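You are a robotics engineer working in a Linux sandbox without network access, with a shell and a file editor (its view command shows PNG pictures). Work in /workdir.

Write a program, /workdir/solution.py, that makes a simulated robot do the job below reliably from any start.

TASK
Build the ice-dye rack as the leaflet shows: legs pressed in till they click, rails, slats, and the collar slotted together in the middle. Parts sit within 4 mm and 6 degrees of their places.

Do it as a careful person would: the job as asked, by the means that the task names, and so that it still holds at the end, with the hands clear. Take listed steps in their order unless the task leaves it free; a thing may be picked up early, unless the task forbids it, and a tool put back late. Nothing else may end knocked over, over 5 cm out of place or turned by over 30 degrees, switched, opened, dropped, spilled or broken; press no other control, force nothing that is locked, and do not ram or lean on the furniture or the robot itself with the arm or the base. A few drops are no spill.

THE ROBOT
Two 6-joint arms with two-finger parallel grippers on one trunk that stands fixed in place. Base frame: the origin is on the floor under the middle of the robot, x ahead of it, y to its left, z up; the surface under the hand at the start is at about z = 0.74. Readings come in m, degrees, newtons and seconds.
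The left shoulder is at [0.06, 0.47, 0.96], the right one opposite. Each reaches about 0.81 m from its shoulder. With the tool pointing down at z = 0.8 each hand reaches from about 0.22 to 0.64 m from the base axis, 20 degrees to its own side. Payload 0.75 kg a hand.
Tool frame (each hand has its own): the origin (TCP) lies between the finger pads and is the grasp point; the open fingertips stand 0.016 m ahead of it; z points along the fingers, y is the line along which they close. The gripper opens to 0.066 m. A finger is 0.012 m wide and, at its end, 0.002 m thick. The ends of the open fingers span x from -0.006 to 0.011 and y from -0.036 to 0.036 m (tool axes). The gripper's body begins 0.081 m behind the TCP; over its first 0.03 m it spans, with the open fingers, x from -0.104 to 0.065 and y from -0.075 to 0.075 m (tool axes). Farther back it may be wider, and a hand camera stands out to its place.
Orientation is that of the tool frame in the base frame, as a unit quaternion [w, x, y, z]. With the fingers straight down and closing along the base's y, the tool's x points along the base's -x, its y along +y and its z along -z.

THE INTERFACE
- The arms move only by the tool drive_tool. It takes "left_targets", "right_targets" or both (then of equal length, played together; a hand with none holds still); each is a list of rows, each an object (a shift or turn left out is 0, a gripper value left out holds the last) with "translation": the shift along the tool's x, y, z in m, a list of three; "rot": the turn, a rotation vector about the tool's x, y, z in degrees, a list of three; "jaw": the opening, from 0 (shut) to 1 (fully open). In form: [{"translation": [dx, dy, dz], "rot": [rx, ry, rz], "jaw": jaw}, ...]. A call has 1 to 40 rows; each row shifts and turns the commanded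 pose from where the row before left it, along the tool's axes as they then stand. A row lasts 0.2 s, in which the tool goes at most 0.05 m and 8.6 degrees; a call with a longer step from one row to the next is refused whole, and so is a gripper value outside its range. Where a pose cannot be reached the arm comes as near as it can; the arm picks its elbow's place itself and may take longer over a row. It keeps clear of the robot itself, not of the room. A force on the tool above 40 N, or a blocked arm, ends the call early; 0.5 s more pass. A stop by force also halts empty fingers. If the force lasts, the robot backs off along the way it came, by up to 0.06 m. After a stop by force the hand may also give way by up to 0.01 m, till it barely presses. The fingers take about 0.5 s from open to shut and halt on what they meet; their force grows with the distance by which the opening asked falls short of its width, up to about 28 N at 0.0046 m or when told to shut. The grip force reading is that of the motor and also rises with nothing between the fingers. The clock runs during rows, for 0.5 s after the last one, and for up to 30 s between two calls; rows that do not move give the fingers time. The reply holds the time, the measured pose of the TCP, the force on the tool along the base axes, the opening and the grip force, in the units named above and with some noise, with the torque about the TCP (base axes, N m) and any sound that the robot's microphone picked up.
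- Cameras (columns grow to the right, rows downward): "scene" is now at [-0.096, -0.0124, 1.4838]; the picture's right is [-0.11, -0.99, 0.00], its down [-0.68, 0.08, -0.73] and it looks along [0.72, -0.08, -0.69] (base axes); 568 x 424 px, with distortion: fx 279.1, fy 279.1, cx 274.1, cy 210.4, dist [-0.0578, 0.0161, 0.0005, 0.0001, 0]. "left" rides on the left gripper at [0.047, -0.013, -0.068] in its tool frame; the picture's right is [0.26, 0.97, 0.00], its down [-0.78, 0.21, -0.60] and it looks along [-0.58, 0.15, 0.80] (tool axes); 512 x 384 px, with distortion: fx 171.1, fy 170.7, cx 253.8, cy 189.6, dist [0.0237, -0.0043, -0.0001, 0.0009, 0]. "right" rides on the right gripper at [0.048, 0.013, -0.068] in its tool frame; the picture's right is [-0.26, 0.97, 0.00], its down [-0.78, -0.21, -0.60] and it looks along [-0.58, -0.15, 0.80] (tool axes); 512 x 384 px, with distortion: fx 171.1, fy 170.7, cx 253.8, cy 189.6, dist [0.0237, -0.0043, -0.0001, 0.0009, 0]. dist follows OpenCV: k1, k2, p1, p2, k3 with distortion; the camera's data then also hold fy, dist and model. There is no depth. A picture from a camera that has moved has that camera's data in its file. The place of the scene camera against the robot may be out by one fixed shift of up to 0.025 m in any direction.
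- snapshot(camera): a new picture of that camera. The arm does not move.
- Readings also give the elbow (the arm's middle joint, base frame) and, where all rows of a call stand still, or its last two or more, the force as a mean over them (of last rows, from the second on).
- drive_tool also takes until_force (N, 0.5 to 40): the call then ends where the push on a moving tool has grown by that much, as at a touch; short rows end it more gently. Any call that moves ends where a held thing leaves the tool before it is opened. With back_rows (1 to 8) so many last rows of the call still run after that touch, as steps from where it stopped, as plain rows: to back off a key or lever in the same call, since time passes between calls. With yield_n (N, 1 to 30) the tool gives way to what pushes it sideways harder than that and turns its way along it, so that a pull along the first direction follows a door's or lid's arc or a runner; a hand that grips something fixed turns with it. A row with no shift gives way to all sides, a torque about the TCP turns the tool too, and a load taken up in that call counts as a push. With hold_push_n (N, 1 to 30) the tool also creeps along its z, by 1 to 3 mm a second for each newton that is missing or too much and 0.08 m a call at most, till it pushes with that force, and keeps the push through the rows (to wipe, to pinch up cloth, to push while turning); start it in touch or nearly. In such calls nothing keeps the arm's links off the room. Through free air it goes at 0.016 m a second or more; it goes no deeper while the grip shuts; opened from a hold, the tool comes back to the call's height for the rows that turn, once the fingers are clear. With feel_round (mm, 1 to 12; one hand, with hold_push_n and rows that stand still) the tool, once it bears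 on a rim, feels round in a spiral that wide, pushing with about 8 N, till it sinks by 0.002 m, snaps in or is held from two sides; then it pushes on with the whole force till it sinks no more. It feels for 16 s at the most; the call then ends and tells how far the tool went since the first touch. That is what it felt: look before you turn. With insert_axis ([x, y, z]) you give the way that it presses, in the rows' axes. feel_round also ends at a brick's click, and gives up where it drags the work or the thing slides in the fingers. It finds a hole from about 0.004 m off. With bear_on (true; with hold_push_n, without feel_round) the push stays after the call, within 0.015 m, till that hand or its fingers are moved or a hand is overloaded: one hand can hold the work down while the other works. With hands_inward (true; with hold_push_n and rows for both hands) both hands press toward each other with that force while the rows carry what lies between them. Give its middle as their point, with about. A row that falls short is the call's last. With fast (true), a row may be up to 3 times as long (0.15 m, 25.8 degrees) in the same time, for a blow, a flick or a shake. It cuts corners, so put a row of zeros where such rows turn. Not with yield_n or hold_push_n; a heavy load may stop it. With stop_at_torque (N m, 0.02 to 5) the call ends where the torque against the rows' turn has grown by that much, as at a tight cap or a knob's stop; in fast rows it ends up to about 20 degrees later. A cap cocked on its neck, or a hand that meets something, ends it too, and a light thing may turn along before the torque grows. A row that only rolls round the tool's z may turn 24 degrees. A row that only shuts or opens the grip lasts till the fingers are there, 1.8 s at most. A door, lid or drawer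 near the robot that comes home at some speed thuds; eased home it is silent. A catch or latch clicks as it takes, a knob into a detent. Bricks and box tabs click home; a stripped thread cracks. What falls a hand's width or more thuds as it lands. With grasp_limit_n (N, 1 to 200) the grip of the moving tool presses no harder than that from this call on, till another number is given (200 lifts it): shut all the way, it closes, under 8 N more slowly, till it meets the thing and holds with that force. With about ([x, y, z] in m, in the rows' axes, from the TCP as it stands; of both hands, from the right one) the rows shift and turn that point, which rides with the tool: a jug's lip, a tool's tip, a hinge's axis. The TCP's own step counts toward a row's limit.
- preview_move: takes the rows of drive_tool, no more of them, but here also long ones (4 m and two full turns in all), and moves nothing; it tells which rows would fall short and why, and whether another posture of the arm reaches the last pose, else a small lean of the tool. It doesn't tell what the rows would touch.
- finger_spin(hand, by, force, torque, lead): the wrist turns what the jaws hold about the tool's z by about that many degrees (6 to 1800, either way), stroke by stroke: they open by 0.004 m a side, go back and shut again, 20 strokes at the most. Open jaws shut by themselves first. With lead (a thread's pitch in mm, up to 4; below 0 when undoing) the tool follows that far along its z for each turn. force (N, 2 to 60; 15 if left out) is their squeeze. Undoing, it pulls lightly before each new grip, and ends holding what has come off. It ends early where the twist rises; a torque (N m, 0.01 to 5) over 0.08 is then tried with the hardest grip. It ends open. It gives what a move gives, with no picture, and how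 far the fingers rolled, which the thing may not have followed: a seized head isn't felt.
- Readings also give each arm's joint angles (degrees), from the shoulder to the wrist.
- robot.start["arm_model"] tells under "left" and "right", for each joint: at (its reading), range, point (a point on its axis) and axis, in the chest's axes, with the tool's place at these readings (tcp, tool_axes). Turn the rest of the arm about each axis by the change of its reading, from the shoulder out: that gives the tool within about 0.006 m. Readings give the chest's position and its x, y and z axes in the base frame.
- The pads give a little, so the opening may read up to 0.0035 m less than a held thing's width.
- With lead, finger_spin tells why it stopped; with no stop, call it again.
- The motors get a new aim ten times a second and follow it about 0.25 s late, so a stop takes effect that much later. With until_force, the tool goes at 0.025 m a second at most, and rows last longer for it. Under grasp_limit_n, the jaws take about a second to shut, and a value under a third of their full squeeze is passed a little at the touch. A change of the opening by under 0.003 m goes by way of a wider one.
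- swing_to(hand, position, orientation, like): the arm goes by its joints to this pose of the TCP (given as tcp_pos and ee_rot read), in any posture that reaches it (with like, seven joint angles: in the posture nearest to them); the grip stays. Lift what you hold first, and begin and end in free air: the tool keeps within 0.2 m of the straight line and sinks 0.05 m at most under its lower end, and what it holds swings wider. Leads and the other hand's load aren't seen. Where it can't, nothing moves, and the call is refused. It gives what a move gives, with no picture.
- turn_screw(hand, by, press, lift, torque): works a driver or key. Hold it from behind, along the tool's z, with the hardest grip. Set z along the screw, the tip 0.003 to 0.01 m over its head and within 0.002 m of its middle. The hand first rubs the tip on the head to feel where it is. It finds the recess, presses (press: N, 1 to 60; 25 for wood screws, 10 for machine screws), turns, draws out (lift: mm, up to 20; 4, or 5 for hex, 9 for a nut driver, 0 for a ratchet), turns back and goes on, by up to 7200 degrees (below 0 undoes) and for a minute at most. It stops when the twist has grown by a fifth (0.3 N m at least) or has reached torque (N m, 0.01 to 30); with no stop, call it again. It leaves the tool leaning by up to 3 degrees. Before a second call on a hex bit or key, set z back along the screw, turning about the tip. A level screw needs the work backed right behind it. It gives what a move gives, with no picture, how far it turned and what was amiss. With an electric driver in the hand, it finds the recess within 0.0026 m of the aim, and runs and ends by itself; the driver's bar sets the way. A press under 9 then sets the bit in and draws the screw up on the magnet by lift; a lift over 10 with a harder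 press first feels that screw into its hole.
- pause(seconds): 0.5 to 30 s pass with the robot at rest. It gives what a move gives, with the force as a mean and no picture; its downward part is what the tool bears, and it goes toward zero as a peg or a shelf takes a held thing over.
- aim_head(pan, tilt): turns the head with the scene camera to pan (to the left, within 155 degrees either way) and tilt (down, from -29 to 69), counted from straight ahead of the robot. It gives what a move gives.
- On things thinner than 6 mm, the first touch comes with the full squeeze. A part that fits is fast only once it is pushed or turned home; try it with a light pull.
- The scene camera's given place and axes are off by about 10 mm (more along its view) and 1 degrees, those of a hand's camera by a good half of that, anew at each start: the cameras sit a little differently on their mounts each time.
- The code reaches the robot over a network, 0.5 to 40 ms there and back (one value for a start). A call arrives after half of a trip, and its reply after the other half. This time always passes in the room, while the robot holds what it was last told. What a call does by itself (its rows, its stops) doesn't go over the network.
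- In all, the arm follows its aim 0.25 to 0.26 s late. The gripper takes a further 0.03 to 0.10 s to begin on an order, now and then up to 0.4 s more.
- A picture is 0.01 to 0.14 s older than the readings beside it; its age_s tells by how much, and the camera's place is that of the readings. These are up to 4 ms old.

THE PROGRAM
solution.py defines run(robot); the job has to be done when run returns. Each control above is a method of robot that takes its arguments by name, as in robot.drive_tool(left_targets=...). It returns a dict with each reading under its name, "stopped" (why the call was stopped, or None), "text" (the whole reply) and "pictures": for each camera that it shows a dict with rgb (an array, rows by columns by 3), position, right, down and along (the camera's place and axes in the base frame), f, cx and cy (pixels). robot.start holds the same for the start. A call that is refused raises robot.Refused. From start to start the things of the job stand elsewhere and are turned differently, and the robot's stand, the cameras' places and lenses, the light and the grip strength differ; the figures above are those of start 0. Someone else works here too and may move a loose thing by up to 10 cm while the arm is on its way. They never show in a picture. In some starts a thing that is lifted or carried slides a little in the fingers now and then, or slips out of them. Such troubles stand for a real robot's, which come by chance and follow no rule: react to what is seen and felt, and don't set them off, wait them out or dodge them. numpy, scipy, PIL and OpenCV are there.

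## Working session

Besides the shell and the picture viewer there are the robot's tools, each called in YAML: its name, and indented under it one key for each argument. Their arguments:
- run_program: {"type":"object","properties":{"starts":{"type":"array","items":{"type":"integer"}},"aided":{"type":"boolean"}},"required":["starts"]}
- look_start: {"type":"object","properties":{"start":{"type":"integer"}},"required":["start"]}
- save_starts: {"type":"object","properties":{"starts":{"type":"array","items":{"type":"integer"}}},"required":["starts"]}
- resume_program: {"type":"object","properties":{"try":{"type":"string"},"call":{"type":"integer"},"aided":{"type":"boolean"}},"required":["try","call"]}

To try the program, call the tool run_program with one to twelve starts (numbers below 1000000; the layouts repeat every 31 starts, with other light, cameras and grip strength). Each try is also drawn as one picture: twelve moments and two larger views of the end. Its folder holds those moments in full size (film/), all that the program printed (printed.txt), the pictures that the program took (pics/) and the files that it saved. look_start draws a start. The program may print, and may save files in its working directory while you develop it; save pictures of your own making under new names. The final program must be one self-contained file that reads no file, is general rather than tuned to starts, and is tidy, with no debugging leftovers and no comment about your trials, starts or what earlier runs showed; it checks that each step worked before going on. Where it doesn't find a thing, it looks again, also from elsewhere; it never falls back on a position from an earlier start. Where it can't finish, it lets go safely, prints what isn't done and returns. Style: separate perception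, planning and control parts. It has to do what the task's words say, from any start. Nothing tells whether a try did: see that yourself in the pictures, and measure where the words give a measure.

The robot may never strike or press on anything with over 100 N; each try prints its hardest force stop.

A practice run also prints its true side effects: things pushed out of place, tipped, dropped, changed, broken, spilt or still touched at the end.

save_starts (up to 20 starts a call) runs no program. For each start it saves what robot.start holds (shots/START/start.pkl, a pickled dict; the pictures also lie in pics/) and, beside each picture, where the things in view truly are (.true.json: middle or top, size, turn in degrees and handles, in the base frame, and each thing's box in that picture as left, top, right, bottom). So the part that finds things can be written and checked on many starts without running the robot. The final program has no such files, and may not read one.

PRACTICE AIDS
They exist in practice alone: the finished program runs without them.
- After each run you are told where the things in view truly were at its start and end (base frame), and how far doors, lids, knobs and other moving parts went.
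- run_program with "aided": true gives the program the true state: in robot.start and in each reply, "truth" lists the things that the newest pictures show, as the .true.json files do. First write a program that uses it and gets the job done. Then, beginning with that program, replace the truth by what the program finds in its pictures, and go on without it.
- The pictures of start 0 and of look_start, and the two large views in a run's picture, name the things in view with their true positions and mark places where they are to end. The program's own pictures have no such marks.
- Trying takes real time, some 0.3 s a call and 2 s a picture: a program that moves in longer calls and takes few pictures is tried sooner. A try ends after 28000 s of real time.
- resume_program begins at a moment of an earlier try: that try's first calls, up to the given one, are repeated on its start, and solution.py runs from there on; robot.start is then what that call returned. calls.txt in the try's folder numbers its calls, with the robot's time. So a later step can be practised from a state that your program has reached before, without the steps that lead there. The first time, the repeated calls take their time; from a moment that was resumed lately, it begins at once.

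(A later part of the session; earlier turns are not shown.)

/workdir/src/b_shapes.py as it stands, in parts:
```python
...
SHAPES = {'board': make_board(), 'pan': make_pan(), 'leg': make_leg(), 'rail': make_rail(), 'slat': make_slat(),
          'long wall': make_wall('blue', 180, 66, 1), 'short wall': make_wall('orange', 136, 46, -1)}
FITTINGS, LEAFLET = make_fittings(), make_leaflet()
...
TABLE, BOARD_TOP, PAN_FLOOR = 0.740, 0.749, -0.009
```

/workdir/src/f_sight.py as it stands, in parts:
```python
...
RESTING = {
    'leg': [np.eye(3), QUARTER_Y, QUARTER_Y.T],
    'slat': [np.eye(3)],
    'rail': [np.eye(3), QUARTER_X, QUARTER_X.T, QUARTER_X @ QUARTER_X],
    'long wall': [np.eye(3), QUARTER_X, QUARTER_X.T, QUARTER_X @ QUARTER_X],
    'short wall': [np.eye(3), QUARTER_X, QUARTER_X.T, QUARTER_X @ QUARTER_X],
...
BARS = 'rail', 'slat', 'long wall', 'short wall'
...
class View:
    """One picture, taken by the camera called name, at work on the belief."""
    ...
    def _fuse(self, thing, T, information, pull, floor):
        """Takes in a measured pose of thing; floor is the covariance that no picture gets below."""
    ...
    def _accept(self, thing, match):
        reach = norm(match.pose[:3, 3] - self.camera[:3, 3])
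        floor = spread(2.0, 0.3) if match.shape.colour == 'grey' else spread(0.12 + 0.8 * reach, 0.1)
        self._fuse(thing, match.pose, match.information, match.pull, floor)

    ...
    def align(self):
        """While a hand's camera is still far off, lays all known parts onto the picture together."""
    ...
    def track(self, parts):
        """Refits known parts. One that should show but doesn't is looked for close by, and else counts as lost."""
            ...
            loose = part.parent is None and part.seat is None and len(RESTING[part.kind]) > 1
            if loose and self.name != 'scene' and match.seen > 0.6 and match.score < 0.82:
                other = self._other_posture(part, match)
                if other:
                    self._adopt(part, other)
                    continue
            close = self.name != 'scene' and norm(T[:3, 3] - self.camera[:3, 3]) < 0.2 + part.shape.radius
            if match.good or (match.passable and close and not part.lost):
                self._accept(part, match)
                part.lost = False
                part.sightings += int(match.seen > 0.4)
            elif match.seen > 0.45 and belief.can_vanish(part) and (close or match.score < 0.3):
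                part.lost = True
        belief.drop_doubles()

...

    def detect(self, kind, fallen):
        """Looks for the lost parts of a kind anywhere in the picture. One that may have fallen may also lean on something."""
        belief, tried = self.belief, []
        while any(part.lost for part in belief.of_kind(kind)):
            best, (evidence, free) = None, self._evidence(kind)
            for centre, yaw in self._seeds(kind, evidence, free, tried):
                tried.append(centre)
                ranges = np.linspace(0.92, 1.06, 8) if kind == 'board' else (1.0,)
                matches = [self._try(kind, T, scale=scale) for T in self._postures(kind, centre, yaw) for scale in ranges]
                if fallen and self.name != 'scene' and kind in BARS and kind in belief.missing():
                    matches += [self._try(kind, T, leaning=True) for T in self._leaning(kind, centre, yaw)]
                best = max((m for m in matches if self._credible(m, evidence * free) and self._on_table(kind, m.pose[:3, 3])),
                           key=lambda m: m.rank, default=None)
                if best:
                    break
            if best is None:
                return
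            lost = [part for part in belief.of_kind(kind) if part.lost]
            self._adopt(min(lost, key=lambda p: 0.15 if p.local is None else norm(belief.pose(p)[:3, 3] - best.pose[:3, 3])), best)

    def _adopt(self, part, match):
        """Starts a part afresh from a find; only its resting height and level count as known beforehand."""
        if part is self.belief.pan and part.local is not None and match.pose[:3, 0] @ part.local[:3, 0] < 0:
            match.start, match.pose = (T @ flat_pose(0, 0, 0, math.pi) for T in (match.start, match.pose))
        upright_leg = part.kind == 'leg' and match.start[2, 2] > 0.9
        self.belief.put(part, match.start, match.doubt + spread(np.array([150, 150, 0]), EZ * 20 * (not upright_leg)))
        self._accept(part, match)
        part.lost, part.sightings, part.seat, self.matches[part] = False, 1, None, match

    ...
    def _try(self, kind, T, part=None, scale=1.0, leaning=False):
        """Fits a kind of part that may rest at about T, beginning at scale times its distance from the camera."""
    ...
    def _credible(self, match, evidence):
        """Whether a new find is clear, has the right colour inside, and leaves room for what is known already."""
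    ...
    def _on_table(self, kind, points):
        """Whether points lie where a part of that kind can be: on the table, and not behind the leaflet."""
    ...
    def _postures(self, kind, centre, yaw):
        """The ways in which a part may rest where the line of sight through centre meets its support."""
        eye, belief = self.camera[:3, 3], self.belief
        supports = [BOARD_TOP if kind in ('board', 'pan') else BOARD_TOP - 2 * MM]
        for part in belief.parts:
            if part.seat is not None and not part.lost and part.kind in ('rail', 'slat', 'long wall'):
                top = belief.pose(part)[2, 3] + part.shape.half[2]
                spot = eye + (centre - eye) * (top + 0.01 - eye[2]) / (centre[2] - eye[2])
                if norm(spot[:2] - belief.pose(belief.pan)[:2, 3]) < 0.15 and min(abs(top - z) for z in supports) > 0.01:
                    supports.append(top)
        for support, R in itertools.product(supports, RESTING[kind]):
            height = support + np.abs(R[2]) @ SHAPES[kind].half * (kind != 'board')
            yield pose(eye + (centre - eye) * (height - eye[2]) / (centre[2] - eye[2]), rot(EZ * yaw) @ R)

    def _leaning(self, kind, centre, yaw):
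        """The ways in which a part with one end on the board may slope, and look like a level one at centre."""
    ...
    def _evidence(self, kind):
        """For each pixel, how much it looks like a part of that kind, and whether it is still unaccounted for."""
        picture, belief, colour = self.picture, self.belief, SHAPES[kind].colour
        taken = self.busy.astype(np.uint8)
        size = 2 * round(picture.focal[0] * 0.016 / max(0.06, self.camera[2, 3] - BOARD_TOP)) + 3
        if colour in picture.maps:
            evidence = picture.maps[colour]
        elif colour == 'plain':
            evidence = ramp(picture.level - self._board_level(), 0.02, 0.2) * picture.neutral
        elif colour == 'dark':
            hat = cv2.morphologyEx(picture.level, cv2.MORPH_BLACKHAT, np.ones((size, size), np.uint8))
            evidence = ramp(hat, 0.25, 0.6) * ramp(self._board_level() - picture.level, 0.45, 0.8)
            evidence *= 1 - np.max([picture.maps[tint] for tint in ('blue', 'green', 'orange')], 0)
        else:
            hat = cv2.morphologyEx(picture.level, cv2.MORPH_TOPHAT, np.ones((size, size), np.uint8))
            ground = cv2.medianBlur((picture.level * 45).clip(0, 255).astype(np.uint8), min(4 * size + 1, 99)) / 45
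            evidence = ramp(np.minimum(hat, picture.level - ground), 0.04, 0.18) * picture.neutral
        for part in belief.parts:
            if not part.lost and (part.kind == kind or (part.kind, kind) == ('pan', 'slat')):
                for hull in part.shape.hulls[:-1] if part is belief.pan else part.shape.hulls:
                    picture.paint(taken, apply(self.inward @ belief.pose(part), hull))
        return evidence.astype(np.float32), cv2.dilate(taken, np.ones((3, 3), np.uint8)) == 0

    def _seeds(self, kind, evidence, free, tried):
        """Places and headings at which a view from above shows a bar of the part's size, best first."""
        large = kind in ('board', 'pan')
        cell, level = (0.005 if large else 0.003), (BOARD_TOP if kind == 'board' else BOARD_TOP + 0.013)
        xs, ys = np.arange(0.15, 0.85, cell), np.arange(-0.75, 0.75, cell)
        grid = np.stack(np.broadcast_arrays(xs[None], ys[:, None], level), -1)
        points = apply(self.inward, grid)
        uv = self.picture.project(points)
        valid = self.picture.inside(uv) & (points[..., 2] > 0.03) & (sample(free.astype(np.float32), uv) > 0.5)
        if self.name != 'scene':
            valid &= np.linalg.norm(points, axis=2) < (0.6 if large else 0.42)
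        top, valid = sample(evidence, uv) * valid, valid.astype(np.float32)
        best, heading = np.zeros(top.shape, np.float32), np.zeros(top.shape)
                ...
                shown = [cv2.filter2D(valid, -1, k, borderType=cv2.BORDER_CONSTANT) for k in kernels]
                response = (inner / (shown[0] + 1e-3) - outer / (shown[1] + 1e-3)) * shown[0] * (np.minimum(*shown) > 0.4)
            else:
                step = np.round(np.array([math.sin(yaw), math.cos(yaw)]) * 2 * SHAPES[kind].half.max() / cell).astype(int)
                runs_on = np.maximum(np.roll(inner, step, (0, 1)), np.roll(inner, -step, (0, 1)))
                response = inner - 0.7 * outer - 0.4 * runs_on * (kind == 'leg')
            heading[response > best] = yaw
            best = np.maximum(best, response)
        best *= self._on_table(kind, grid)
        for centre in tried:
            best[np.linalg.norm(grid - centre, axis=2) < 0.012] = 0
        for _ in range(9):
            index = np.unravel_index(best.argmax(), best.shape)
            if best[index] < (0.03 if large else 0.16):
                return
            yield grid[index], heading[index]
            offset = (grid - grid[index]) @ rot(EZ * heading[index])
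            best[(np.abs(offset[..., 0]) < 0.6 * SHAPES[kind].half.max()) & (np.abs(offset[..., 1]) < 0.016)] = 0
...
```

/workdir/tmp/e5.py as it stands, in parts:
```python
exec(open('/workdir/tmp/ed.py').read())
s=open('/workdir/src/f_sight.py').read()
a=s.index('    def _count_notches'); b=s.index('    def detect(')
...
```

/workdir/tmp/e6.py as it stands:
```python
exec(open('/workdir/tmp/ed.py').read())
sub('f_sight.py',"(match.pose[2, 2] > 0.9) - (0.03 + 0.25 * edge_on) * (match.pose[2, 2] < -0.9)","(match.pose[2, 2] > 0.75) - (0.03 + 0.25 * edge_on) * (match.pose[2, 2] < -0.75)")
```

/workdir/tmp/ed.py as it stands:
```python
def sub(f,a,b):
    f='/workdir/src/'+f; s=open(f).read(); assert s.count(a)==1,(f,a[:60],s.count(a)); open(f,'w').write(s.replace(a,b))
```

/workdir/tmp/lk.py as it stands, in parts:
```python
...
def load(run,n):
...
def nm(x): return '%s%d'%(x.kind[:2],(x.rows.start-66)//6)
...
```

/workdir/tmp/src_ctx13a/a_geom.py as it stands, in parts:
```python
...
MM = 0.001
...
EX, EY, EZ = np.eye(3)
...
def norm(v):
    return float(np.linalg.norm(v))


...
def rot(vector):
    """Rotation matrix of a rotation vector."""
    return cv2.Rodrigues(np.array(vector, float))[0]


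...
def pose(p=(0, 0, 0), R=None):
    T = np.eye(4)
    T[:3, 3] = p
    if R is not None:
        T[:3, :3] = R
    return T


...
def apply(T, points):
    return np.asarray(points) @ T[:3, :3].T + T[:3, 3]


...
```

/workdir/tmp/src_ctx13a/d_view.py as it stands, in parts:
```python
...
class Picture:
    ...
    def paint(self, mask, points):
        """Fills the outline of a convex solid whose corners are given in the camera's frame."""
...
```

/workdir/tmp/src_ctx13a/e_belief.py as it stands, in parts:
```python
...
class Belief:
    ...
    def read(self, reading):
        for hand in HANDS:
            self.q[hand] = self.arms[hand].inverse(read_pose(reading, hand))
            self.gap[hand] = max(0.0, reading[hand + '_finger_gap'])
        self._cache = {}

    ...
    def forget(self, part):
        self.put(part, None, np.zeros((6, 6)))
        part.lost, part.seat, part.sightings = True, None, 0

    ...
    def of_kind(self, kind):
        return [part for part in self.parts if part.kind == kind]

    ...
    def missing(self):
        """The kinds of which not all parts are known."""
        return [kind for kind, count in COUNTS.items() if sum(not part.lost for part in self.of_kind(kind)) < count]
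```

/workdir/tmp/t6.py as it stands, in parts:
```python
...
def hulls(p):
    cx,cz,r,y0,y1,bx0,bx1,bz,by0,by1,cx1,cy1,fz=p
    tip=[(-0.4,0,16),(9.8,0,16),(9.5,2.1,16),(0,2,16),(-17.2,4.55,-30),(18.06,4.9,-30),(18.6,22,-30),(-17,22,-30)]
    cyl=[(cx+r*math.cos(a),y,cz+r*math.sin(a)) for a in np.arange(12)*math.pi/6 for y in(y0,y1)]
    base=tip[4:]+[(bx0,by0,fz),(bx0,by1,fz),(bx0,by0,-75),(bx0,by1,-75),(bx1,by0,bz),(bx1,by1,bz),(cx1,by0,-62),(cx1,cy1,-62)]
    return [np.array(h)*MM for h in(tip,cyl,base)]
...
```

```bash
cd /workdir; cat tmp/t1.py; cat tmp/ln2.py; cat tmp/sd.py; cat src/y_faults.py; cat src/z_debug.py
```

```text
exec(open('/workdir/tmp/lk.py').read())
b,camera,data,parts,search,truth=load('036_start753',67)
p=next(x for x in b.parts if nm(x)=='sl13'); b.forget(p)
v=View(b,camera,data); v.align(); v.track(b.parts)
print(b.pose(b.pan)[:3,3],b.pose(b.board)[:3,3],[(nm(q),q.lost) for q in b.of_kind('slat')])
v.detect('slat',True)
for q in b.of_kind('slat'):
    if q.local is not None: print(nm(q),q.lost,b.pose(q)[:3,3],b.pose(q)[:3,0],q in v.matches and (v.matches[q].score,v.matches[q].seen,v.matches[q].size,v.matches[q].pose[:3,3]))
print(b.pose(b.pan)[:3,3])
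grid([overlay(v,2)],1)
exec(open('/workdir/tmp/lk.py').read())
run,nme=sys.argv[1:3]
for n in map(int,sys.argv[3:]):
    b,camera,data,parts,search,truth=load(run,n)
    p=next(x for x in b.parts if nm(x)==nme); b.forget(p)
    v=View(b,camera,data); v.align(); v.track(b.parts); log=[]
    orig=View._credible
    def cred(self,m,e):
        r=orig(self,m,e); m.why='' if r else '!'+'g'*(not m.good)+'v'*int(m.seen<0.6)+'s'*int(m.score<0.7)+'b'*int(m.score>0 and m.balance<0.5)+'k'*int(self._sunk(m)); log.append((m,r)); return r
    View._credible=cred; v.detect(p.kind,True); View._credible=orig
    top=sorted([x for x in log if x[0].score>0.6],key=lambda x:-x[0].support)[:6]
    print(n,' | '.join('%.2f r%.2f s%.0f v%.1f sl%.0f up%.1f%s'%(m.score,m.rank,m.support,m.seen,math.degrees(math.asin(m.pose[2,0])),m.pose[2,2],m.why) for m,r in top))
# sd.py RUN NAME N...: evidence and seeds for a forgotten part
exec(open('/workdir/tmp/lk.py').read())
run,nme=sys.argv[1:3]; ims=[]
for n in map(int,sys.argv[3:]):
    b,camera,data,parts,search,truth=load(run,n)
    p=next(x for x in b.parts if nm(x)==nme); b.forget(p)
    v=View(b,camera,data)
    if camera in HANDS: v.align()
    v.track(b.parts); ev,free=v._evidence(p.kind)
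    seeds=list(v._seeds(p.kind,ev,free,[]))
    it=[(v.picture.project(apply(v.inward,c+np.linspace(-.09,.09,20)[:,None]*(rot(EZ*y)@EX))),(0,0,255)) for c,y in seeds]
    a=draw(v.picture,it,flip=camera!='scene',scale=1)
    e=np.dstack([ev*255,ev*255*free,ev*255*free]).astype(np.uint8); e=e[::-1,::-1] if camera!='scene' else e
    t0=time.time(); v.detect(p.kind,True); print(n,len(seeds),'lost' if p.lost else (apply(inv(b.pose(b.pan)),b.pose(p)[:3,3])*1000,v.matches[p].score),'%.1fs'%(time.time()-t0))
    ims+=[a,e]
grid(ims,4)


# ---------------- test layer: lets go of chosen parts near the rack (never part of the final program) ----------------
import os as _os
_rng=np.random.default_rng(int(re.findall(r'\d+',_os.getcwd())[-1]) if re.findall(r'\d+',_os.getcwd()) else 0)
FAULTS={'rail':int(_rng.integers(1,3)),'slat':int(_rng.integers(1,6)),['long wall','short wall'][_rng.integers(2)]:int(_rng.integers(1,3))}
_seen=collections.Counter(); _lower=Skills.lower
def lower(self,part,way,seat,offset):
    _seen[part.kind]+=bool(seat.base)
    if seat.base and FAULTS.get(part.kind)==_seen[part.kind]:
        hover=self.way_down(part,way,seat,offset).tool(seat.entry+HOVER); now=self.belief.pose(way.hand)
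        T=blend(hover,now,_rng.uniform(0.05,0.4)); T[2,3]=hover[2,3]
        self.travel(way.hand,T); say('TEST DROP',name(part),name(self.belief.pose(part)))
        self.motion.grip(way.hand,self.grasp.width+10); self.motion.rest(way.hand,3); self.motion.grip(way.hand,0)
        raise Stopped('test drop')
    return _lower(self,part,way,seat,offset)
Skills.lower=lower


# ---------------- debug layer (never part of the final program) ----------------
import pickle, time, os
np.set_printoptions(precision=1, suppress=True, linewidth=200)
KIND={'drip pan':'pan','notched rail':'rail','rack slat':'slat','rack leg':'leg','long collar wall':'long wall','short collar wall':'short wall'}
class Dbg:
    f=None; n=0; b=None; depth=0; truth=None; calls=[]; t=0
def say(*a):
    if Dbg.f is None: Dbg.f=open('debug.txt','w',buffering=1)
    print('%6.1f %4.0f'%(Dbg.t,time.process_time()),' '*Dbg.depth,*a,file=Dbg.f)
def name(x):
    if isinstance(x,Part): return '%s%d'%(x.kind[:2],(x.rows.start-66)//6)
    if isinstance(x,Way):
        G=x.grasp.T; return '%s[site %s%s lean %.0f open %.0f c%.1f]'%(x.hand[0],G[:3,3]*1000,'' if x.grasp.start is G else ' askew',math.degrees(math.asin(np.clip(cross(x.grasp.approach,G[:3,2])@G[:3,1],-1,1))),x.opening,x.cost)
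    if isinstance(x,Seat): return 'seat(%s %.0f %.0f)'%(x.kind,*(x.T[:2,3]*1000))
    if isinstance(x,Plan): return 'plan c%.1f %s %s%s -> %s %s'%(x.cost,name(x.part),name(x.pick),' HANDOVER' if x.taker else '',name(x.place),name(x.seat))
    if hasattr(x,"matches"): return ""
    if isinstance(x,np.ndarray): return str(x[:3,3]*1000) if x.shape==(4,4) else str(x*1000)
    if isinstance(x,(tuple,list)): return '('+' '.join(map(name,x))+')'
    if isinstance(x,float): return '%.4g'%x
    return '' if callable(x) else str(x)
def traced(cls,fn,quiet=False):
    if not hasattr(cls,fn): return
    orig=getattr(cls,fn)
    def wrapper(self,*a,**k):
        if not quiet: say('>',fn,*[name(x) for x in a])
        Dbg.depth+=1
        try: r=orig(self,*a,**k)
        finally: Dbg.depth-=1
        if r is not None or quiet: say('<',fn,*([name(x) for x in a] if quiet else []),'=',name(r))
        return r
    setattr(cls,fn,wrapper)
for fn in 'survey search rethink inspect confirm reseat review move deliver put_down unclick finish'.split(): traced(Builder,fn)
for fn in 'recover take hand_over drag_pan lower release let_go ease_in rake'.split(): traced(Skills,fn)
traced(Planner,'pan_place',True)
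_accept=Builder.accept
def accept(self,part,seat,match):
    own=difference(self.belief.pose(part),self.belief.pose(seat.base)@seat.T); R=self.belief.pose(seat.base)[:3,:3]
    sh,tn=self.planner.off_seat(part,seat); say('ACCEPT?',name(part),R.T@own[:3]*1000,'%.1f mm %.1f deg'%(sh*1000,tn/DEG)); _accept(self,part,seat,match)
Builder.accept=accept
def _wrap_fit(fn):
    orig=getattr(Skills,fn)
    def w(self,part,seat,approach):
        r=None
        try: r=orig(self,part,seat,approach); return r
        finally: say('DESCENDED',r,'h %.1f beside %.1f'%(approach.height()*1000,approach.beside()*1000),self.motion.sounds)
    setattr(Skills,fn,w)
_wrap_fit('fit'); _wrap_fit('stand')
_next=Builder.next_move
def next_move(self):
    if Dbg.t>CAP: say('TIME CAP'); return False
    try: return _next(self)
    except Stopped: raise
    except Exception:
        import traceback; say('STOPPED EXC',traceback.format_exc()); print('EXC',traceback.format_exc()[-600:]); raise
Builder.next_move=next_move
CAP=2000
_bear=Motion.bear
def bear(self,hand,force,point):
    a=self.belief.pose(hand); _bear(self,hand,force,point); say('bear',force,'moved',difference(self.belief.pose(hand),a)[:3]*1000,'F',np.array(self.reply[hand+'_ft_force']))
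Motion.bear=bear
_finish=Builder.finish
def finish(self):
    _finish(self); dump()
    for p in self.belief.parts:
        if p.seat: say('END',name(p),name(p.seat),(p.local-p.seat.T)[:3,3]*1000)
Builder.finish=finish
traced(Motion,'grip',True)
_init=Builder.__init__
def init(self,robot):
    _init(self,robot); Dbg.b=self; os.makedirs('looks',exist_ok=True)
    pickle.dump({k:v for k,v in robot.start.items()},open('looks/start.pkl','wb'))
Builder.__init__=init
def state(b):
    e,P,parts=b.errors.copy(),b.P.copy(),[dict(vars(p)) for p in b.parts]
    for d in parts:
        d.pop('shape'); d['parent']=b.parts.index(d['parent']) if isinstance(d['parent'],Part) else d['parent']
        d['seat']=d['seat'] and {k:v for k,v in vars(d['seat']).items() if k!='base'}
    return e,P.astype(np.float64),parts,dict(b.q),dict(b.gap),dict(b.seen_at)
_shoot=Eyes.shoot
def shoot(self,camera):
    r=self.robot.snapshot(camera=camera); Dbg.truth=r.get('truth'); return r['pictures'][camera]
Eyes.shoot=shoot
_study=Eyes.study
def study(self,camera,data,parts,search=(),fallen=False):
    b=self.belief; Dbg.n+=1
    ok,png=cv2.imencode('.png',np.asarray(data['rgb'],np.uint8))
    pickle.dump((state(b),camera,dict(data,rgb=png),[b.parts.index(p) for p in parts],list(search),Dbg.truth),open('looks/%03d.pkl'%Dbg.n,'wb'))
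    before={p:inv(b.pose(camera))@b.pose(p) for p in parts if p.local is not None and camera in HANDS}
    v=_study(self,camera,data,parts,search,fallen); out=[]
    for p,m in v.matches.items():
        txt='%s:%.2f/%.1f%s'%(name(p),m.score,m.seen,'' if m.good else ' LOST' if p.lost else ' bad')
        if p in before and p in parts[:2]:
            d=difference(inv(b.pose(camera))@b.pose(p),before[p]); txt+=' d%s %s'%(d[:3]*1000,d[3:]/DEG)
        out.append(txt)
    say('look',Dbg.n,camera,' '.join(out))
    return v
Eyes.study=study
_send=Motion.send
def send(self,rows):
    try: _send(self,rows)
    finally:
        rep=self.reply; Dbg.t=rep['t']
        Dbg.calls.append({k:v for k,v in rep.items() if k not in('truth','pictures','text')}|{'aim':dict(self.aim),'goal':dict(self.goal),'side':dict(self.side),'trim':dict(self.trim),'held':bool(self.belief.held()),'rows':{h:len(x) for h,x in rows.items()}})
        if rep['stopped']: say('STOPPED',rep['stopped'])
        if any('out of reach' in k for k in rep): say('STOPPED',rep['text'][:200].replace('\n',' '),[v for k,v in rep.items() if 'out of reach' in k])
        if rep.get('heard'): say('SOUND',repr(rep['heard']))
Motion.send=send
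_anchor=Motion.anchor
def anchor(self,hand):
    r=self.reply; was=self.steps[hand]>self.MOST_STEPS; d=(self.goal[hand]-self.belief.q[hand])/DEG; _anchor(self,hand)
    if self.reply is not r or was: say('ANCHOR',hand,'adrift' if was else d,'refused' if self.reply is r else 'moved %s'%(difference(read_pose(self.reply,hand),read_pose(r,hand))[:3]*1000))
Motion.anchor=anchor
_steer=Motion.steer
def steer(self,hand,T,*a,**k):
    r=_steer(self,hand,T,*a,**k); d=difference(self.belief.pose(hand),T)
    say('steer z%.1f err'%(T[2,3]*1000),d[:3]*1000,d[3:]/DEG,'F',np.array(self.reply[hand+'_ft_force'])); return r
Motion.steer=steer
def dump(): pickle.dump(Dbg.calls,open('calls.pkl','wb'))
```

```bash
cd /workdir; cat > tmp/t1.py <<'EOF'
exec(open('/workdir/tmp/lk.py').read())
b,camera,data,parts,search,truth=load('036_start753',67)
p=next(x for x in b.parts if nm(x)=='sl13'); b.forget(p)
v=View(b,camera,data); v.align(); v.track(b.parts)
orig=View._adopt
def ad(self,part,m):
    print('adopt',nm(part),'start',m.start[:3,3]*1000,m.start[:3,0],'pose',m.pose[:3,3]*1000,m.pose[:3,0],'sur',m.surprise,'score',m.score,'cam',self.camera[:3,3]*1000)
    print(np.sqrt(np.diag(m.doubt))*1000, m.pull, np.linalg.eigvalsh(m.information))
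    orig(self,part,m); print(' ->',self.belief.pose(part)[:3,3]*1000)
View._adopt=ad
v.detect('slat',True)
EOF
timeout 200 python3 tmp/t1.py; cat tmp/lk.py | head -60; sed -n 274,298p src/g_plan.py
```

```text
adopt sl13 start [ 483.86 -163.51  753.  ] [0.98 0.17 0.  ] pose [ 488.66 -165.11  769.08] [ 0.98  0.22 -0.04] sur 3.6004785236370345 score 0.9617049679574039 cam [ 459.61 -205.62 1008.08]
[ 9.92  7.11  5.   69.17 44.65 69.81] [ 46.87 -33.51 640.14  10.17  24.94   9.03] [6.80e-04 1.47e+00 2.03e+02 8.17e+03 3.30e+05 1.99e+08]
 -> [1003.32  -50.77  764.23]
adopt sl15 start [ 496.3 -160.4  753. ] [0.98 0.17 0.  ] pose [ 501.63 -162.41  769.12] [ 0.97  0.22 -0.05] sur 3.680482674735594 score 0.9619789636797376 cam [ 459.43 -205.74 1008.05]
[ 9.92  7.11  5.   69.17 44.65 69.81] [ 52.42 -40.54 641.75   7.29  31.05   9.43] [6.05e-04 1.61e+00 2.10e+02 8.34e+03 3.37e+05 2.03e+08]
 -> [1029.71  -45.47  763.56]
# usage: lk.py RUNDIR N [N...]  replays looks and draws overlays.  env: S scale, BOX=x0,y0,x1,y1, PRE=1 (before update), G gamma, RAW=1
exec(open('/workdir/tmp/off.py').read())
def load(run,n):
    start=pickle.load(open(f'/workdir/runs/{run}/looks/start.pkl','rb'))
    st,camera,data,idx,search,truth=pickle.load(open(f'/workdir/runs/{run}/looks/{n:03d}.pkl','rb'))
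    b=Belief(start); e,P,parts,q,gap,seen=st
    b.errors,b.P,b.q,b.gap,b.seen_at=e,P,q,gap,seen
    for p,d in zip(b.parts,parts):
        d=dict(d); d['parent']=b.parts[d['parent']] if isinstance(d['parent'],int) else d['parent']
        if d['seat']:
            s=Seat.__new__(Seat); vars(s).update(d['seat']); d['seat']=s
        vars(p).update(d)
    b._cache={}
    data=dict(data,rgb=cv2.imdecode(data['rgb'],1))
    return b,camera,data,[b.parts[i] for i in idx],search,truth
def nm(x): return '%s%d'%(x.kind[:2],(x.rows.start-66)//6)
def replay(run,n):
    b,camera,data,parts,search,truth=load(run,n)
    v=View(b,camera,data)
    if not os.environ.get('PRE'):
        if camera in HANDS: v.align()
        v.track(parts)
        for k in search: v.detect(k,n>8)
    return b,v,truth
if __name__=='__main__' and sys.argv[0].endswith('lk.py'):
    ims=[]; box=os.environ.get('BOX'); box=box and [int(x) for x in box.split(',')]
    for n in map(int,sys.argv[2:]):
        b,v,truth=replay(sys.argv[1],n)
        print(n,v.name,' '.join('%s:%.2f/%.1f%s'%(nm(p),m.score,m.seen,'' if m.good else '!') for p,m in v.matches.items()))
        S=int(os.environ.get('S',2)); G=float(os.environ.get('G',1))
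        if os.environ.get('RAW'): ims.append(draw(v.picture,[],flip=v.name!='scene',scale=S,box=box,gamma=G))
        ims.append(overlay(v,S,box,G))
    grid(ims,int(os.environ.get('C',2)))
            for part in parts:
                if best.cost > worth_trying:
                    plan = copy.copy(method(part, sources[part], seat))
                    plan.cost += (part.sightings < 2) + 2 * self.covered(part)
                    best = cheapest([best, plan])
        return best

    def covered(self, part):
        """Whether another loose part lies on this one."""
        T = self.belief.pose(part)
        return any(distance(part.shape, shifted(T, EZ * 0.01), other.shape, self.belief.pose(other)) < -2 * MM
                   for other in self.belief.loose() if self.belief.pose(other)[2, 3] > T[2, 3] + 3 * MM)

    def easiest_pick(self, part):
        """A clear way to take a part, or None."""
        options = [(spot.bounds[i] + spot.grasps[i].cost, spot, i) for spot in self.spots(part) for i in np.flatnonzero(np.isfinite(spot.bounds))]
        return next(filter(None, (spot.best(i) for _, spot, i in sorted(options, key=lambda option: option[0]))), None)

    def make_room(self, part):
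        """A plan that takes away a loose part that keeps the hands from this one."""
        belief = self.belief
        others = [other for other in belief.loose() if other is not part]
        way = Planner(belief, gone=others).easiest_pick(part)
        if not way:
            return NO_PLAN
```

```bash
cd /workdir; cat tmp/ed.py; cat > tmp/e1.py <<'EOF'
exec(open('/workdir/tmp/ed.py').read())
sub('f_sight.py','''        """Starts a part afresh from a find; only its resting height and level count as known beforehand."""''','''        """Starts a part afresh from a find. Its resting height and level are known in the room, its place only from the camera."""''')
sub('f_sight.py','''        self._accept(part, match)
        part.lost, part.sightings, part.seat, self.matches[part] = False, 1, None, match
''','''        self._fuse(part, match.pose, np.diag([1, 1, 0, 0, 0, 0]) / (12 * MM) ** 2, np.zeros(6), np.zeros((6, 6)))
        self._accept(part, match)
        part.lost, part.sightings, part.seat, self.matches[part] = False, 1, None, match
''')
EOF
python3 tmp/e1.py; timeout 200 python3 tmp/t1.py; cat tmp/off.py | head -20
```

```text
def sub(f,a,b):
    f='/workdir/src/'+f; s=open(f).read(); assert s.count(a)==1,(f,a[:60],s.count(a)); open(f,'w').write(s.replace(a,b))
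adopt sl13 start [ 483.86 -163.51  753.  ] [0.98 0.17 0.  ] pose [ 488.66 -165.11  769.08] [ 0.98  0.22 -0.04] sur 3.6004785236370345 score 0.9617049679574039 cam [ 459.61 -205.62 1008.08]
[ 9.92  7.11  5.   69.17 44.65 69.81] [ 46.87 -33.51 640.14  10.17  24.94   9.03] [6.80e-04 1.47e+00 2.03e+02 8.17e+03 3.30e+05 1.99e+08]
 -> [ 493.92 -163.99  769.07]
import os; os.environ['OMP_NUM_THREADS']=os.environ['OPENBLAS_NUM_THREADS']='1'
import resource; resource.setrlimit(resource.RLIMIT_DATA,(1400<<20,1400<<20))
import sys,pickle,json,time,glob
for f in sorted(glob.glob('/workdir/src/[a-w]_*.py')): exec(compile(open(f).read(),f,'exec'))
np.set_printoptions(precision=2,suppress=True,linewidth=200)
KIND={'drip pan':'pan','notched rail':'rail','rack slat':'slat','rack leg':'leg','long collar wall':'long wall','short collar wall':'short wall'}
def draw(pic,items,flip=True,scale=2,box=None,gamma=1.0):
    im=cv2.resize((255*(pic.rgb/255)**gamma).astype(np.uint8)[:,:,::-1],None,fx=scale,fy=scale,interpolation=cv2.INTER_CUBIC).copy()
    for uv,col in items:
        for u in uv: cv2.circle(im,(int(round((u[0]+0.5)*scale*16-8)),int(round((u[1]+0.5)*scale*16-8))),10,col,-1,cv2.LINE_AA,4)
    if box: im=im[box[1]*scale:box[3]*scale,box[0]*scale:box[2]*scale]
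    return im[::-1,::-1].copy() if flip else im
def grid(ims,cols,out='/workdir/tmp/a.png'):
    ims=list(ims); h=max(i.shape[0] for i in ims); w=max(i.shape[1] for i in ims)
    ims=[np.pad(i,((0,h-i.shape[0]),(0,w-i.shape[1]),(0,0))) for i in ims]
    while len(ims)%cols: ims.append(ims[0]*0)
    cv2.imwrite(out,np.vstack([np.hstack(ims[i:i+cols]) for i in range(0,len(ims),cols)]))
def overlay(v,scale=2,box=None,gamma=1.0):
    it=[]
    for p in v.belief.parts:
```

```bash
cd /workdir; cat > tmp/e1.py <<'EOF'
exec(open('/workdir/tmp/ed.py').read())
sub('f_sight.py','''        self._fuse(part, match.pose, np.diag([1, 1, 0, 0, 0, 0]) / (12 * MM) ** 2, np.zeros(6), np.zeros((6, 6)))
''','''        if part.kind in BARS:
            lengthwise = np.r_[match.pose[:3, 0], 0, 0, 0] / (12 * MM)
            self._fuse(part, match.pose, np.outer(lengthwise, lengthwise), np.zeros(6), np.zeros((6, 6)))
''')
EOF
python3 tmp/e1.py; timeout 200 python3 tmp/t1.py | tail -1; cat tmp/sh.sh; for s in 753 764; do grep -n "TEST DROP" runs/036_start$s/debug.txt; done; grep -n "look\|> search\|> rethink\|> review" runs/036_start753/debug.txt | awk '$2+0>380' | cut -c1-60 | sed -n 1,60p
```

```text
 -> [ 493.94 -163.99  769.11]
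#!/bin/bash
# sh.sh RUN t0 t1 NAME [width]: the story of one part
awk -v a=$2 -v b=$3 '$1>=a && $1<=b' /workdir/runs/$1/debug.txt | grep -vE "steer|ANCHOR|grip|< move|< search|< release|cinf|< rethink" | python3 -c "
import sys,re
N='$4'.split(',')
for l in sys.stdin:
    l=re.sub(r' +',' ',l.strip()); t,_,l=l.split(' ',2)
    if l.startswith('look'):
        w=l.split(' ',3); hit=[m[0] for m in re.finditer(r'(\w\w\d+):[\d.]+/[\d.]+( bad| LOST)?',l) if m[1] in N or m[1][:2] in N or m[2]==' LOST']
        print(t,w[1],w[2][0],*hit)
    else: print(t,re.sub(r'\[ ','[',l)[:${5:-120}])
"
173: 174.1   35     TEST DROP ra3 [ 530.8 -119.3  879. ]
350: 372.1   49     TEST DROP sl13 [ 476.3 -179.   881.5]
1187:1483.7  574     TEST DROP lo5 [ 479.2 -235.4  899.3]
235: 255.6   43     TEST DROP ra2 [429.   59.9 878.1]
486: 516.4   56     TEST DROP sl10 [513.7 -46.4 887.3]
357: 384.6   50   look 64 right bo0:0.85/0.2 d[ 0.5 -0.5  0.
359: 388.4   51   look 65 scene bo0:0.87/0.9 pa1:0.59/0.8 ra
361: 388.4   51  > review 4
362: 392.5   52   look 66 right bo0:0.89/0.3 d[0.2 0.1 0.5] 
363: 395.5   52   look 67 right bo0:0.94/0.4 d[ 0.5 -0.8  0.
364: 395.5   52  > search
365: 397.1   54   look 68 right bo0:0.93/0.3 d[-0.1  0.1 -0.
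366: 401.9   55   look 69 scene bo0:0.87/0.9 pa1:0.59/0.8 ra
382: 434.6  152    look 70 left sl11:0.98/1.0 d[ 0.5 -0.9 -0
383: 436.1  153    look 71 left sl11:0.98/1.0 d[ 0.2 -0.1  0
395: 448.7  153     look 72 left pa1:0.76/0.6 d[ 0.7  1.3 -0
397: 453.0  153      look 73 right sl11:0.78/1.0 d[ 1.1 -0.3
398: 454.4  153      look 74 right sl11:0.78/0.8 d[-0.2 -0. 
410: 475.1  153     look 75 right pa1:0.74/0.3 d[ 0.7 -0.1  
411: 477.1  153     look 76 right pa1:0.72/0.3 d[0.1 0.2 0.2
431: 492.5  154     look 77 right pa1:0.70/0.5 d[ 0.  -1.3 -
447: 533.4  225    look 78 left sl10:0.99/1.0 d[ 1.3  0.8 -0
448: 534.9  225    look 79 left sl10:0.99/0.9 d[ 0.  -0.4  0
459: 551.9  225     look 80 left pa1:0.69/0.2 d[0.8 0.4 0.4]
461: 555.1  225      look 81 right sl10:0.84/0.7 d[-1.3  0.9
462: 557.0  225      look 82 right sl10:0.72/0.8 d[0.1 0.3 1
473: 571.5  226     look 83 right pa1:0.79/0.3 d[ 0.7  0.9 -
474: 573.5  226     look 84 right pa1:0.79/0.3 d[ 0.1 -0.   
481: 578.5  226     look 85 right pa1:0.75/0.3 d[-0.1  0.1 -
482: 579.8  226     look 86 right pa1:0.80/0.3 d[ 0.2 -0.2 -
491: 587.7  226     look 87 right pa1:0.80/0.1 d[-0.   0.7 -
499: 595.8  226     look 88 right pa1:0.75/0.1 d[-0.1 -0.5 -
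513: 631.6  303    look 89 right sl10:0.99/0.8 d[ 1.1 -0.1  
514: 633.0  303    look 90 right sl10:0.99/0.8 d[ 0.9 -0.2  
525: 643.9  303     look 91 right pa1:0.88/0.2 d[ 0.7  0.9 -
526: 645.1  304     look 92 right pa1:0.87/0.2 d[-0.1 -0.1 -
533: 650.1  304     look 93 right pa1:0.86/0.2 d[-0.1 -0.1  
534: 651.4  304     look 94 right pa1:0.91/0.2 d[-0.2  0.1 -
546: 661.0  304     look 95 right pa1:0.72/0.2 d[ 0.8 -1.1  
554: 669.5  304     look 96 right pa1:0.74/0.3 d[-0.3  0.8  
556: 669.5  304  > search
557: 673.0  306   look 97 right bo0:0.92/0.2 d[-0.2  0.6 -0.
559: 676.8  307   look 98 scene bo0:0.87/0.9 pa1:0.61/0.8 ra
573: 710.9  344    look 99 right sl10:0.98/0.8 d[ 0.7 -0.3  
574: 712.4  344    look 100 right sl10:0.97/0.7 d[ 0.2 -0.3 
584: 722.8  344     look 101 right pa1:0.82/0.3 d[0.8 0.7 0.
585: 724.0  344     look 102 right pa1:0.83/0.2 d[ 0.2  0.2 
593: 730.0  344     look 103 right pa1:0.79/0.3 d[-0.  -0.3 
594: 731.2  344     look 104 right pa1:0.85/0.2 d[ 0.1  0.  
606: 740.0  344     look 105 right pa1:0.79/0.1 d[ 0.9 -1.1 
614: 749.1  345     look 106 right pa1:0.71/0.3 d[-0.8  0.3 
616: 749.1  345  > search
617: 752.4  347   look 107 right bo0:0.92/0.2 d[ 0.3  0.1 -0
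618: 756.4  348   look 108 scene bo0:0.87/0.9 pa1:0.61/0.8 r
632: 789.7  384    look 109 right sl10:0.99/0.9 d[ 0.4 -0.3 
633: 791.2  384    look 110 right sl10:0.99/0.9 d[0.1 0.  0.
643: 801.6  384     look 111 right pa1:0.83/0.2 d[ 0.6  0.2 
644: 802.9  384     look 112 right pa1:0.93/0.2 d[-0.1  0.2 
653: 809.4  384     look 113 right pa1:0.80/0.2 d[-0.1  0.1 
654: 810.7  384     look 114 right pa1:0.92/0.2 d[ 0.1 -0.  
665: 819.6  385     look 115 right pa1:0.70/0.2 d[ 0.4 -0.7 
673: 827.8  385     look 116 right pa1:0.72/0.4 d[-0.2  0.1 
675: 827.8  385  > search
676: 831.1  387   look 117 right bo0:0.91/0.2 d[ 0.   0.3 -0
677: 835.1  388   look 118 scene bo0:0.87/0.9 pa1:0.62/0.8 r
```

```bash
cd /workdir; cat > tmp/e1.py <<'EOF'
exec(open('/workdir/tmp/ed.py').read())
s=open('/workdir/src/f_sight.py').read()
a=s.index('    def detect(self, kind, fallen):'); b=s.index('    def _adopt(self, part, match):')
s=s[:a]+'''    def detect(self, kind, fallen):
        """Looks for the lost parts of a kind anywhere in the picture. One that may have fallen may lean, or lie on the rack."""
        belief, tried = self.belief, []
        while lost := [part for part in belief.of_kind(kind) if part.lost]:
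            leaning = fallen and self.name != 'scene' and kind in BARS and kind in belief.missing()
            supports = [BOARD_TOP] + (self._rack_tops()[-1:] if kind in BARS else [])
            finds = [self._find(kind, support, leaning, tried) for support in supports]
            best = max(filter(None, finds), key=lambda match: match.rank, default=None)
            if best is None:
                return
            tried.append(best.seed)
            self._adopt(min(lost, key=lambda p: 0.15 if p.local is None else norm(belief.pose(p)[:3, 3] - best.pose[:3, 3])), best)

    def _find(self, kind, support, leaning, tried):
        """The best credible fit at the first seed that has one."""
        evidence, free = self._evidence(kind)
        for centre, yaw in self._seeds(kind, evidence, free, support, tried):
            ranges = np.linspace(0.92, 1.06, 8) if kind == 'board' else (1.0,)
            matches = [self._try(kind, T, scale=scale) for T in self._postures(kind, centre, yaw) for scale in ranges]
            matches += [self._try(kind, T, leaning=True) for T in self._leaning(kind, centre, yaw)] if leaning else []
            matches = [m for m in matches if self._credible(m, evidence * free) and self._on_table(kind, m.pose[:3, 3])]
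            if matches:
                best = max(matches, key=lambda match: match.rank)
                best.seed = centre
                return best
            tried.append(centre)

'''+s[b:]
open('/workdir/src/f_sight.py','w').write(s)
sub('f_sight.py','''        eye, belief = self.camera[:3, 3], self.belief
        supports = [BOARD_TOP if kind in ('board', 'pan') else BOARD_TOP - 2 * MM]
        for part in belief.parts:
            if part.seat is not None and not part.lost and part.kind in ('rail', 'slat', 'long wall'):
                top = belief.pose(part)[2, 3] + part.shape.half[2]
                spot = eye + (centre - eye) * (top + 0.01 - eye[2]) / (centre[2] - eye[2])
                if norm(spot[:2] - belief.pose(belief.pan)[:2, 3]) < 0.15 and min(abs(top - z) for z in supports) > 0.01:
                    supports.append(top)
        for support, R in itertools.product(supports, RESTING[kind]):
            height = support + np.abs(R[2]) @ SHAPES[kind].half * (kind != 'board')
            yield pose(eye + (centre - eye) * (height - eye[2]) / (centre[2] - eye[2]), rot(EZ * yaw) @ R)
''','''        def meets(height):
            eye = self.camera[:3, 3]
            return eye + (centre - eye) * (height - eye[2]) / (centre[2] - eye[2])

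        supports = [BOARD_TOP if kind in ('board', 'pan') else BOARD_TOP - 2 * MM]
        supports += [top for top in self._rack_tops() if self._over_rack(meets(top + 0.01))]
        for support, R in itertools.product(supports, RESTING[kind]):
            yield pose(meets(support + np.abs(R[2]) @ SHAPES[kind].half * (kind != 'board')), rot(EZ * yaw) @ R)

    def _rack_tops(self):
        """The heights at which something may lie on what is built: on the rails or slats, and on the collar."""
        tops = [self.belief.pose(part)[2, 3] + part.shape.half[2] for part in self.belief.parts
                if part.seat and not part.lost and part.kind in BARS]
        return [min(tops)] + [max(tops)] * bool(max(tops) > min(tops) + 0.01) if tops else []

    def _over_rack(self, points):
        return np.linalg.norm((points - self.belief.pose(self.belief.pan)[:3, 3])[..., :2], axis=-1) < 0.15
''')
sub('f_sight.py','''    def _seeds(self, kind, evidence, free, tried):
        """Places and headings at which a view from above shows a bar of the part's size, best first."""
        large = kind in ('board', 'pan')
        cell, level = (0.005 if large else 0.003), (BOARD_TOP if kind == 'board' else BOARD_TOP + 0.013)
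''','''    def _seeds(self, kind, evidence, free, support, tried):
        """Places and headings at which a view from above shows a bar of the part's size on a support, best first."""
        large = kind in ('board', 'pan')
        cell, level = (0.005 if large else 0.003), support + 0.013 * (kind != 'board')
''')
sub('f_sight.py','''        best *= self._on_table(kind, grid)
''','''        best *= self._on_table(kind, grid) if support == BOARD_TOP else self._over_rack(grid)
''')
sub('f_sight.py','''        return evidence.astype(np.float32), cv2''','''        if colour == 'white' and not belief.board.lost:
            picture.paint(taken, apply(self.inward @ belief.pose(belief.board), LEAFLET.hulls[0]))
        return evidence.astype(np.float32), cv2''')
EOF
python3 tmp/e1.py; grep -n "LEAFLET" src/b_shapes.py; sed -i 's/seeds=list(v._seeds(p.kind,ev,free,\[\]))/seeds=[s for z in [BOARD_TOP]+v._rack_tops()[:1] for s in v._seeds(p.kind,ev,free,z,[])]/' tmp/sd.py; timeout 300 python3 tmp/sd.py 036_start753 sl13 64 65 66 67 68 69 97 107; python3 tmp/tr.py 036_start753 sl 67 67
```

```text
295:FITTINGS, LEAFLET = make_fittings(), make_leaflet()
64 18 lost 3.6s
65 18 (array([-11.96,  49.31,  -5.03]), 0.9506172839506173) 3.0s
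66 18 lost 3.7s
67 18 (array([-28.59, -10.81,   8.93]), 0.9650519052585522) 5.6s
68 18 lost 3.0s
69 18 (array([-42.56,   7.63,  77.66]), 0.9577464788732394) 2.8s
97 18 lost 3.6s
107 18 lost 3.7s
67 395.5 sl[-370.   30.    0.] y0.0 t0 sl[-325.   30.    0.] y0.0 t0 sl[43. -8. 77.] y12.0 t0 sl[-235.   30.    0.] y0.0 t0 sl[-190.   30.    0.] y0.0 t0
```

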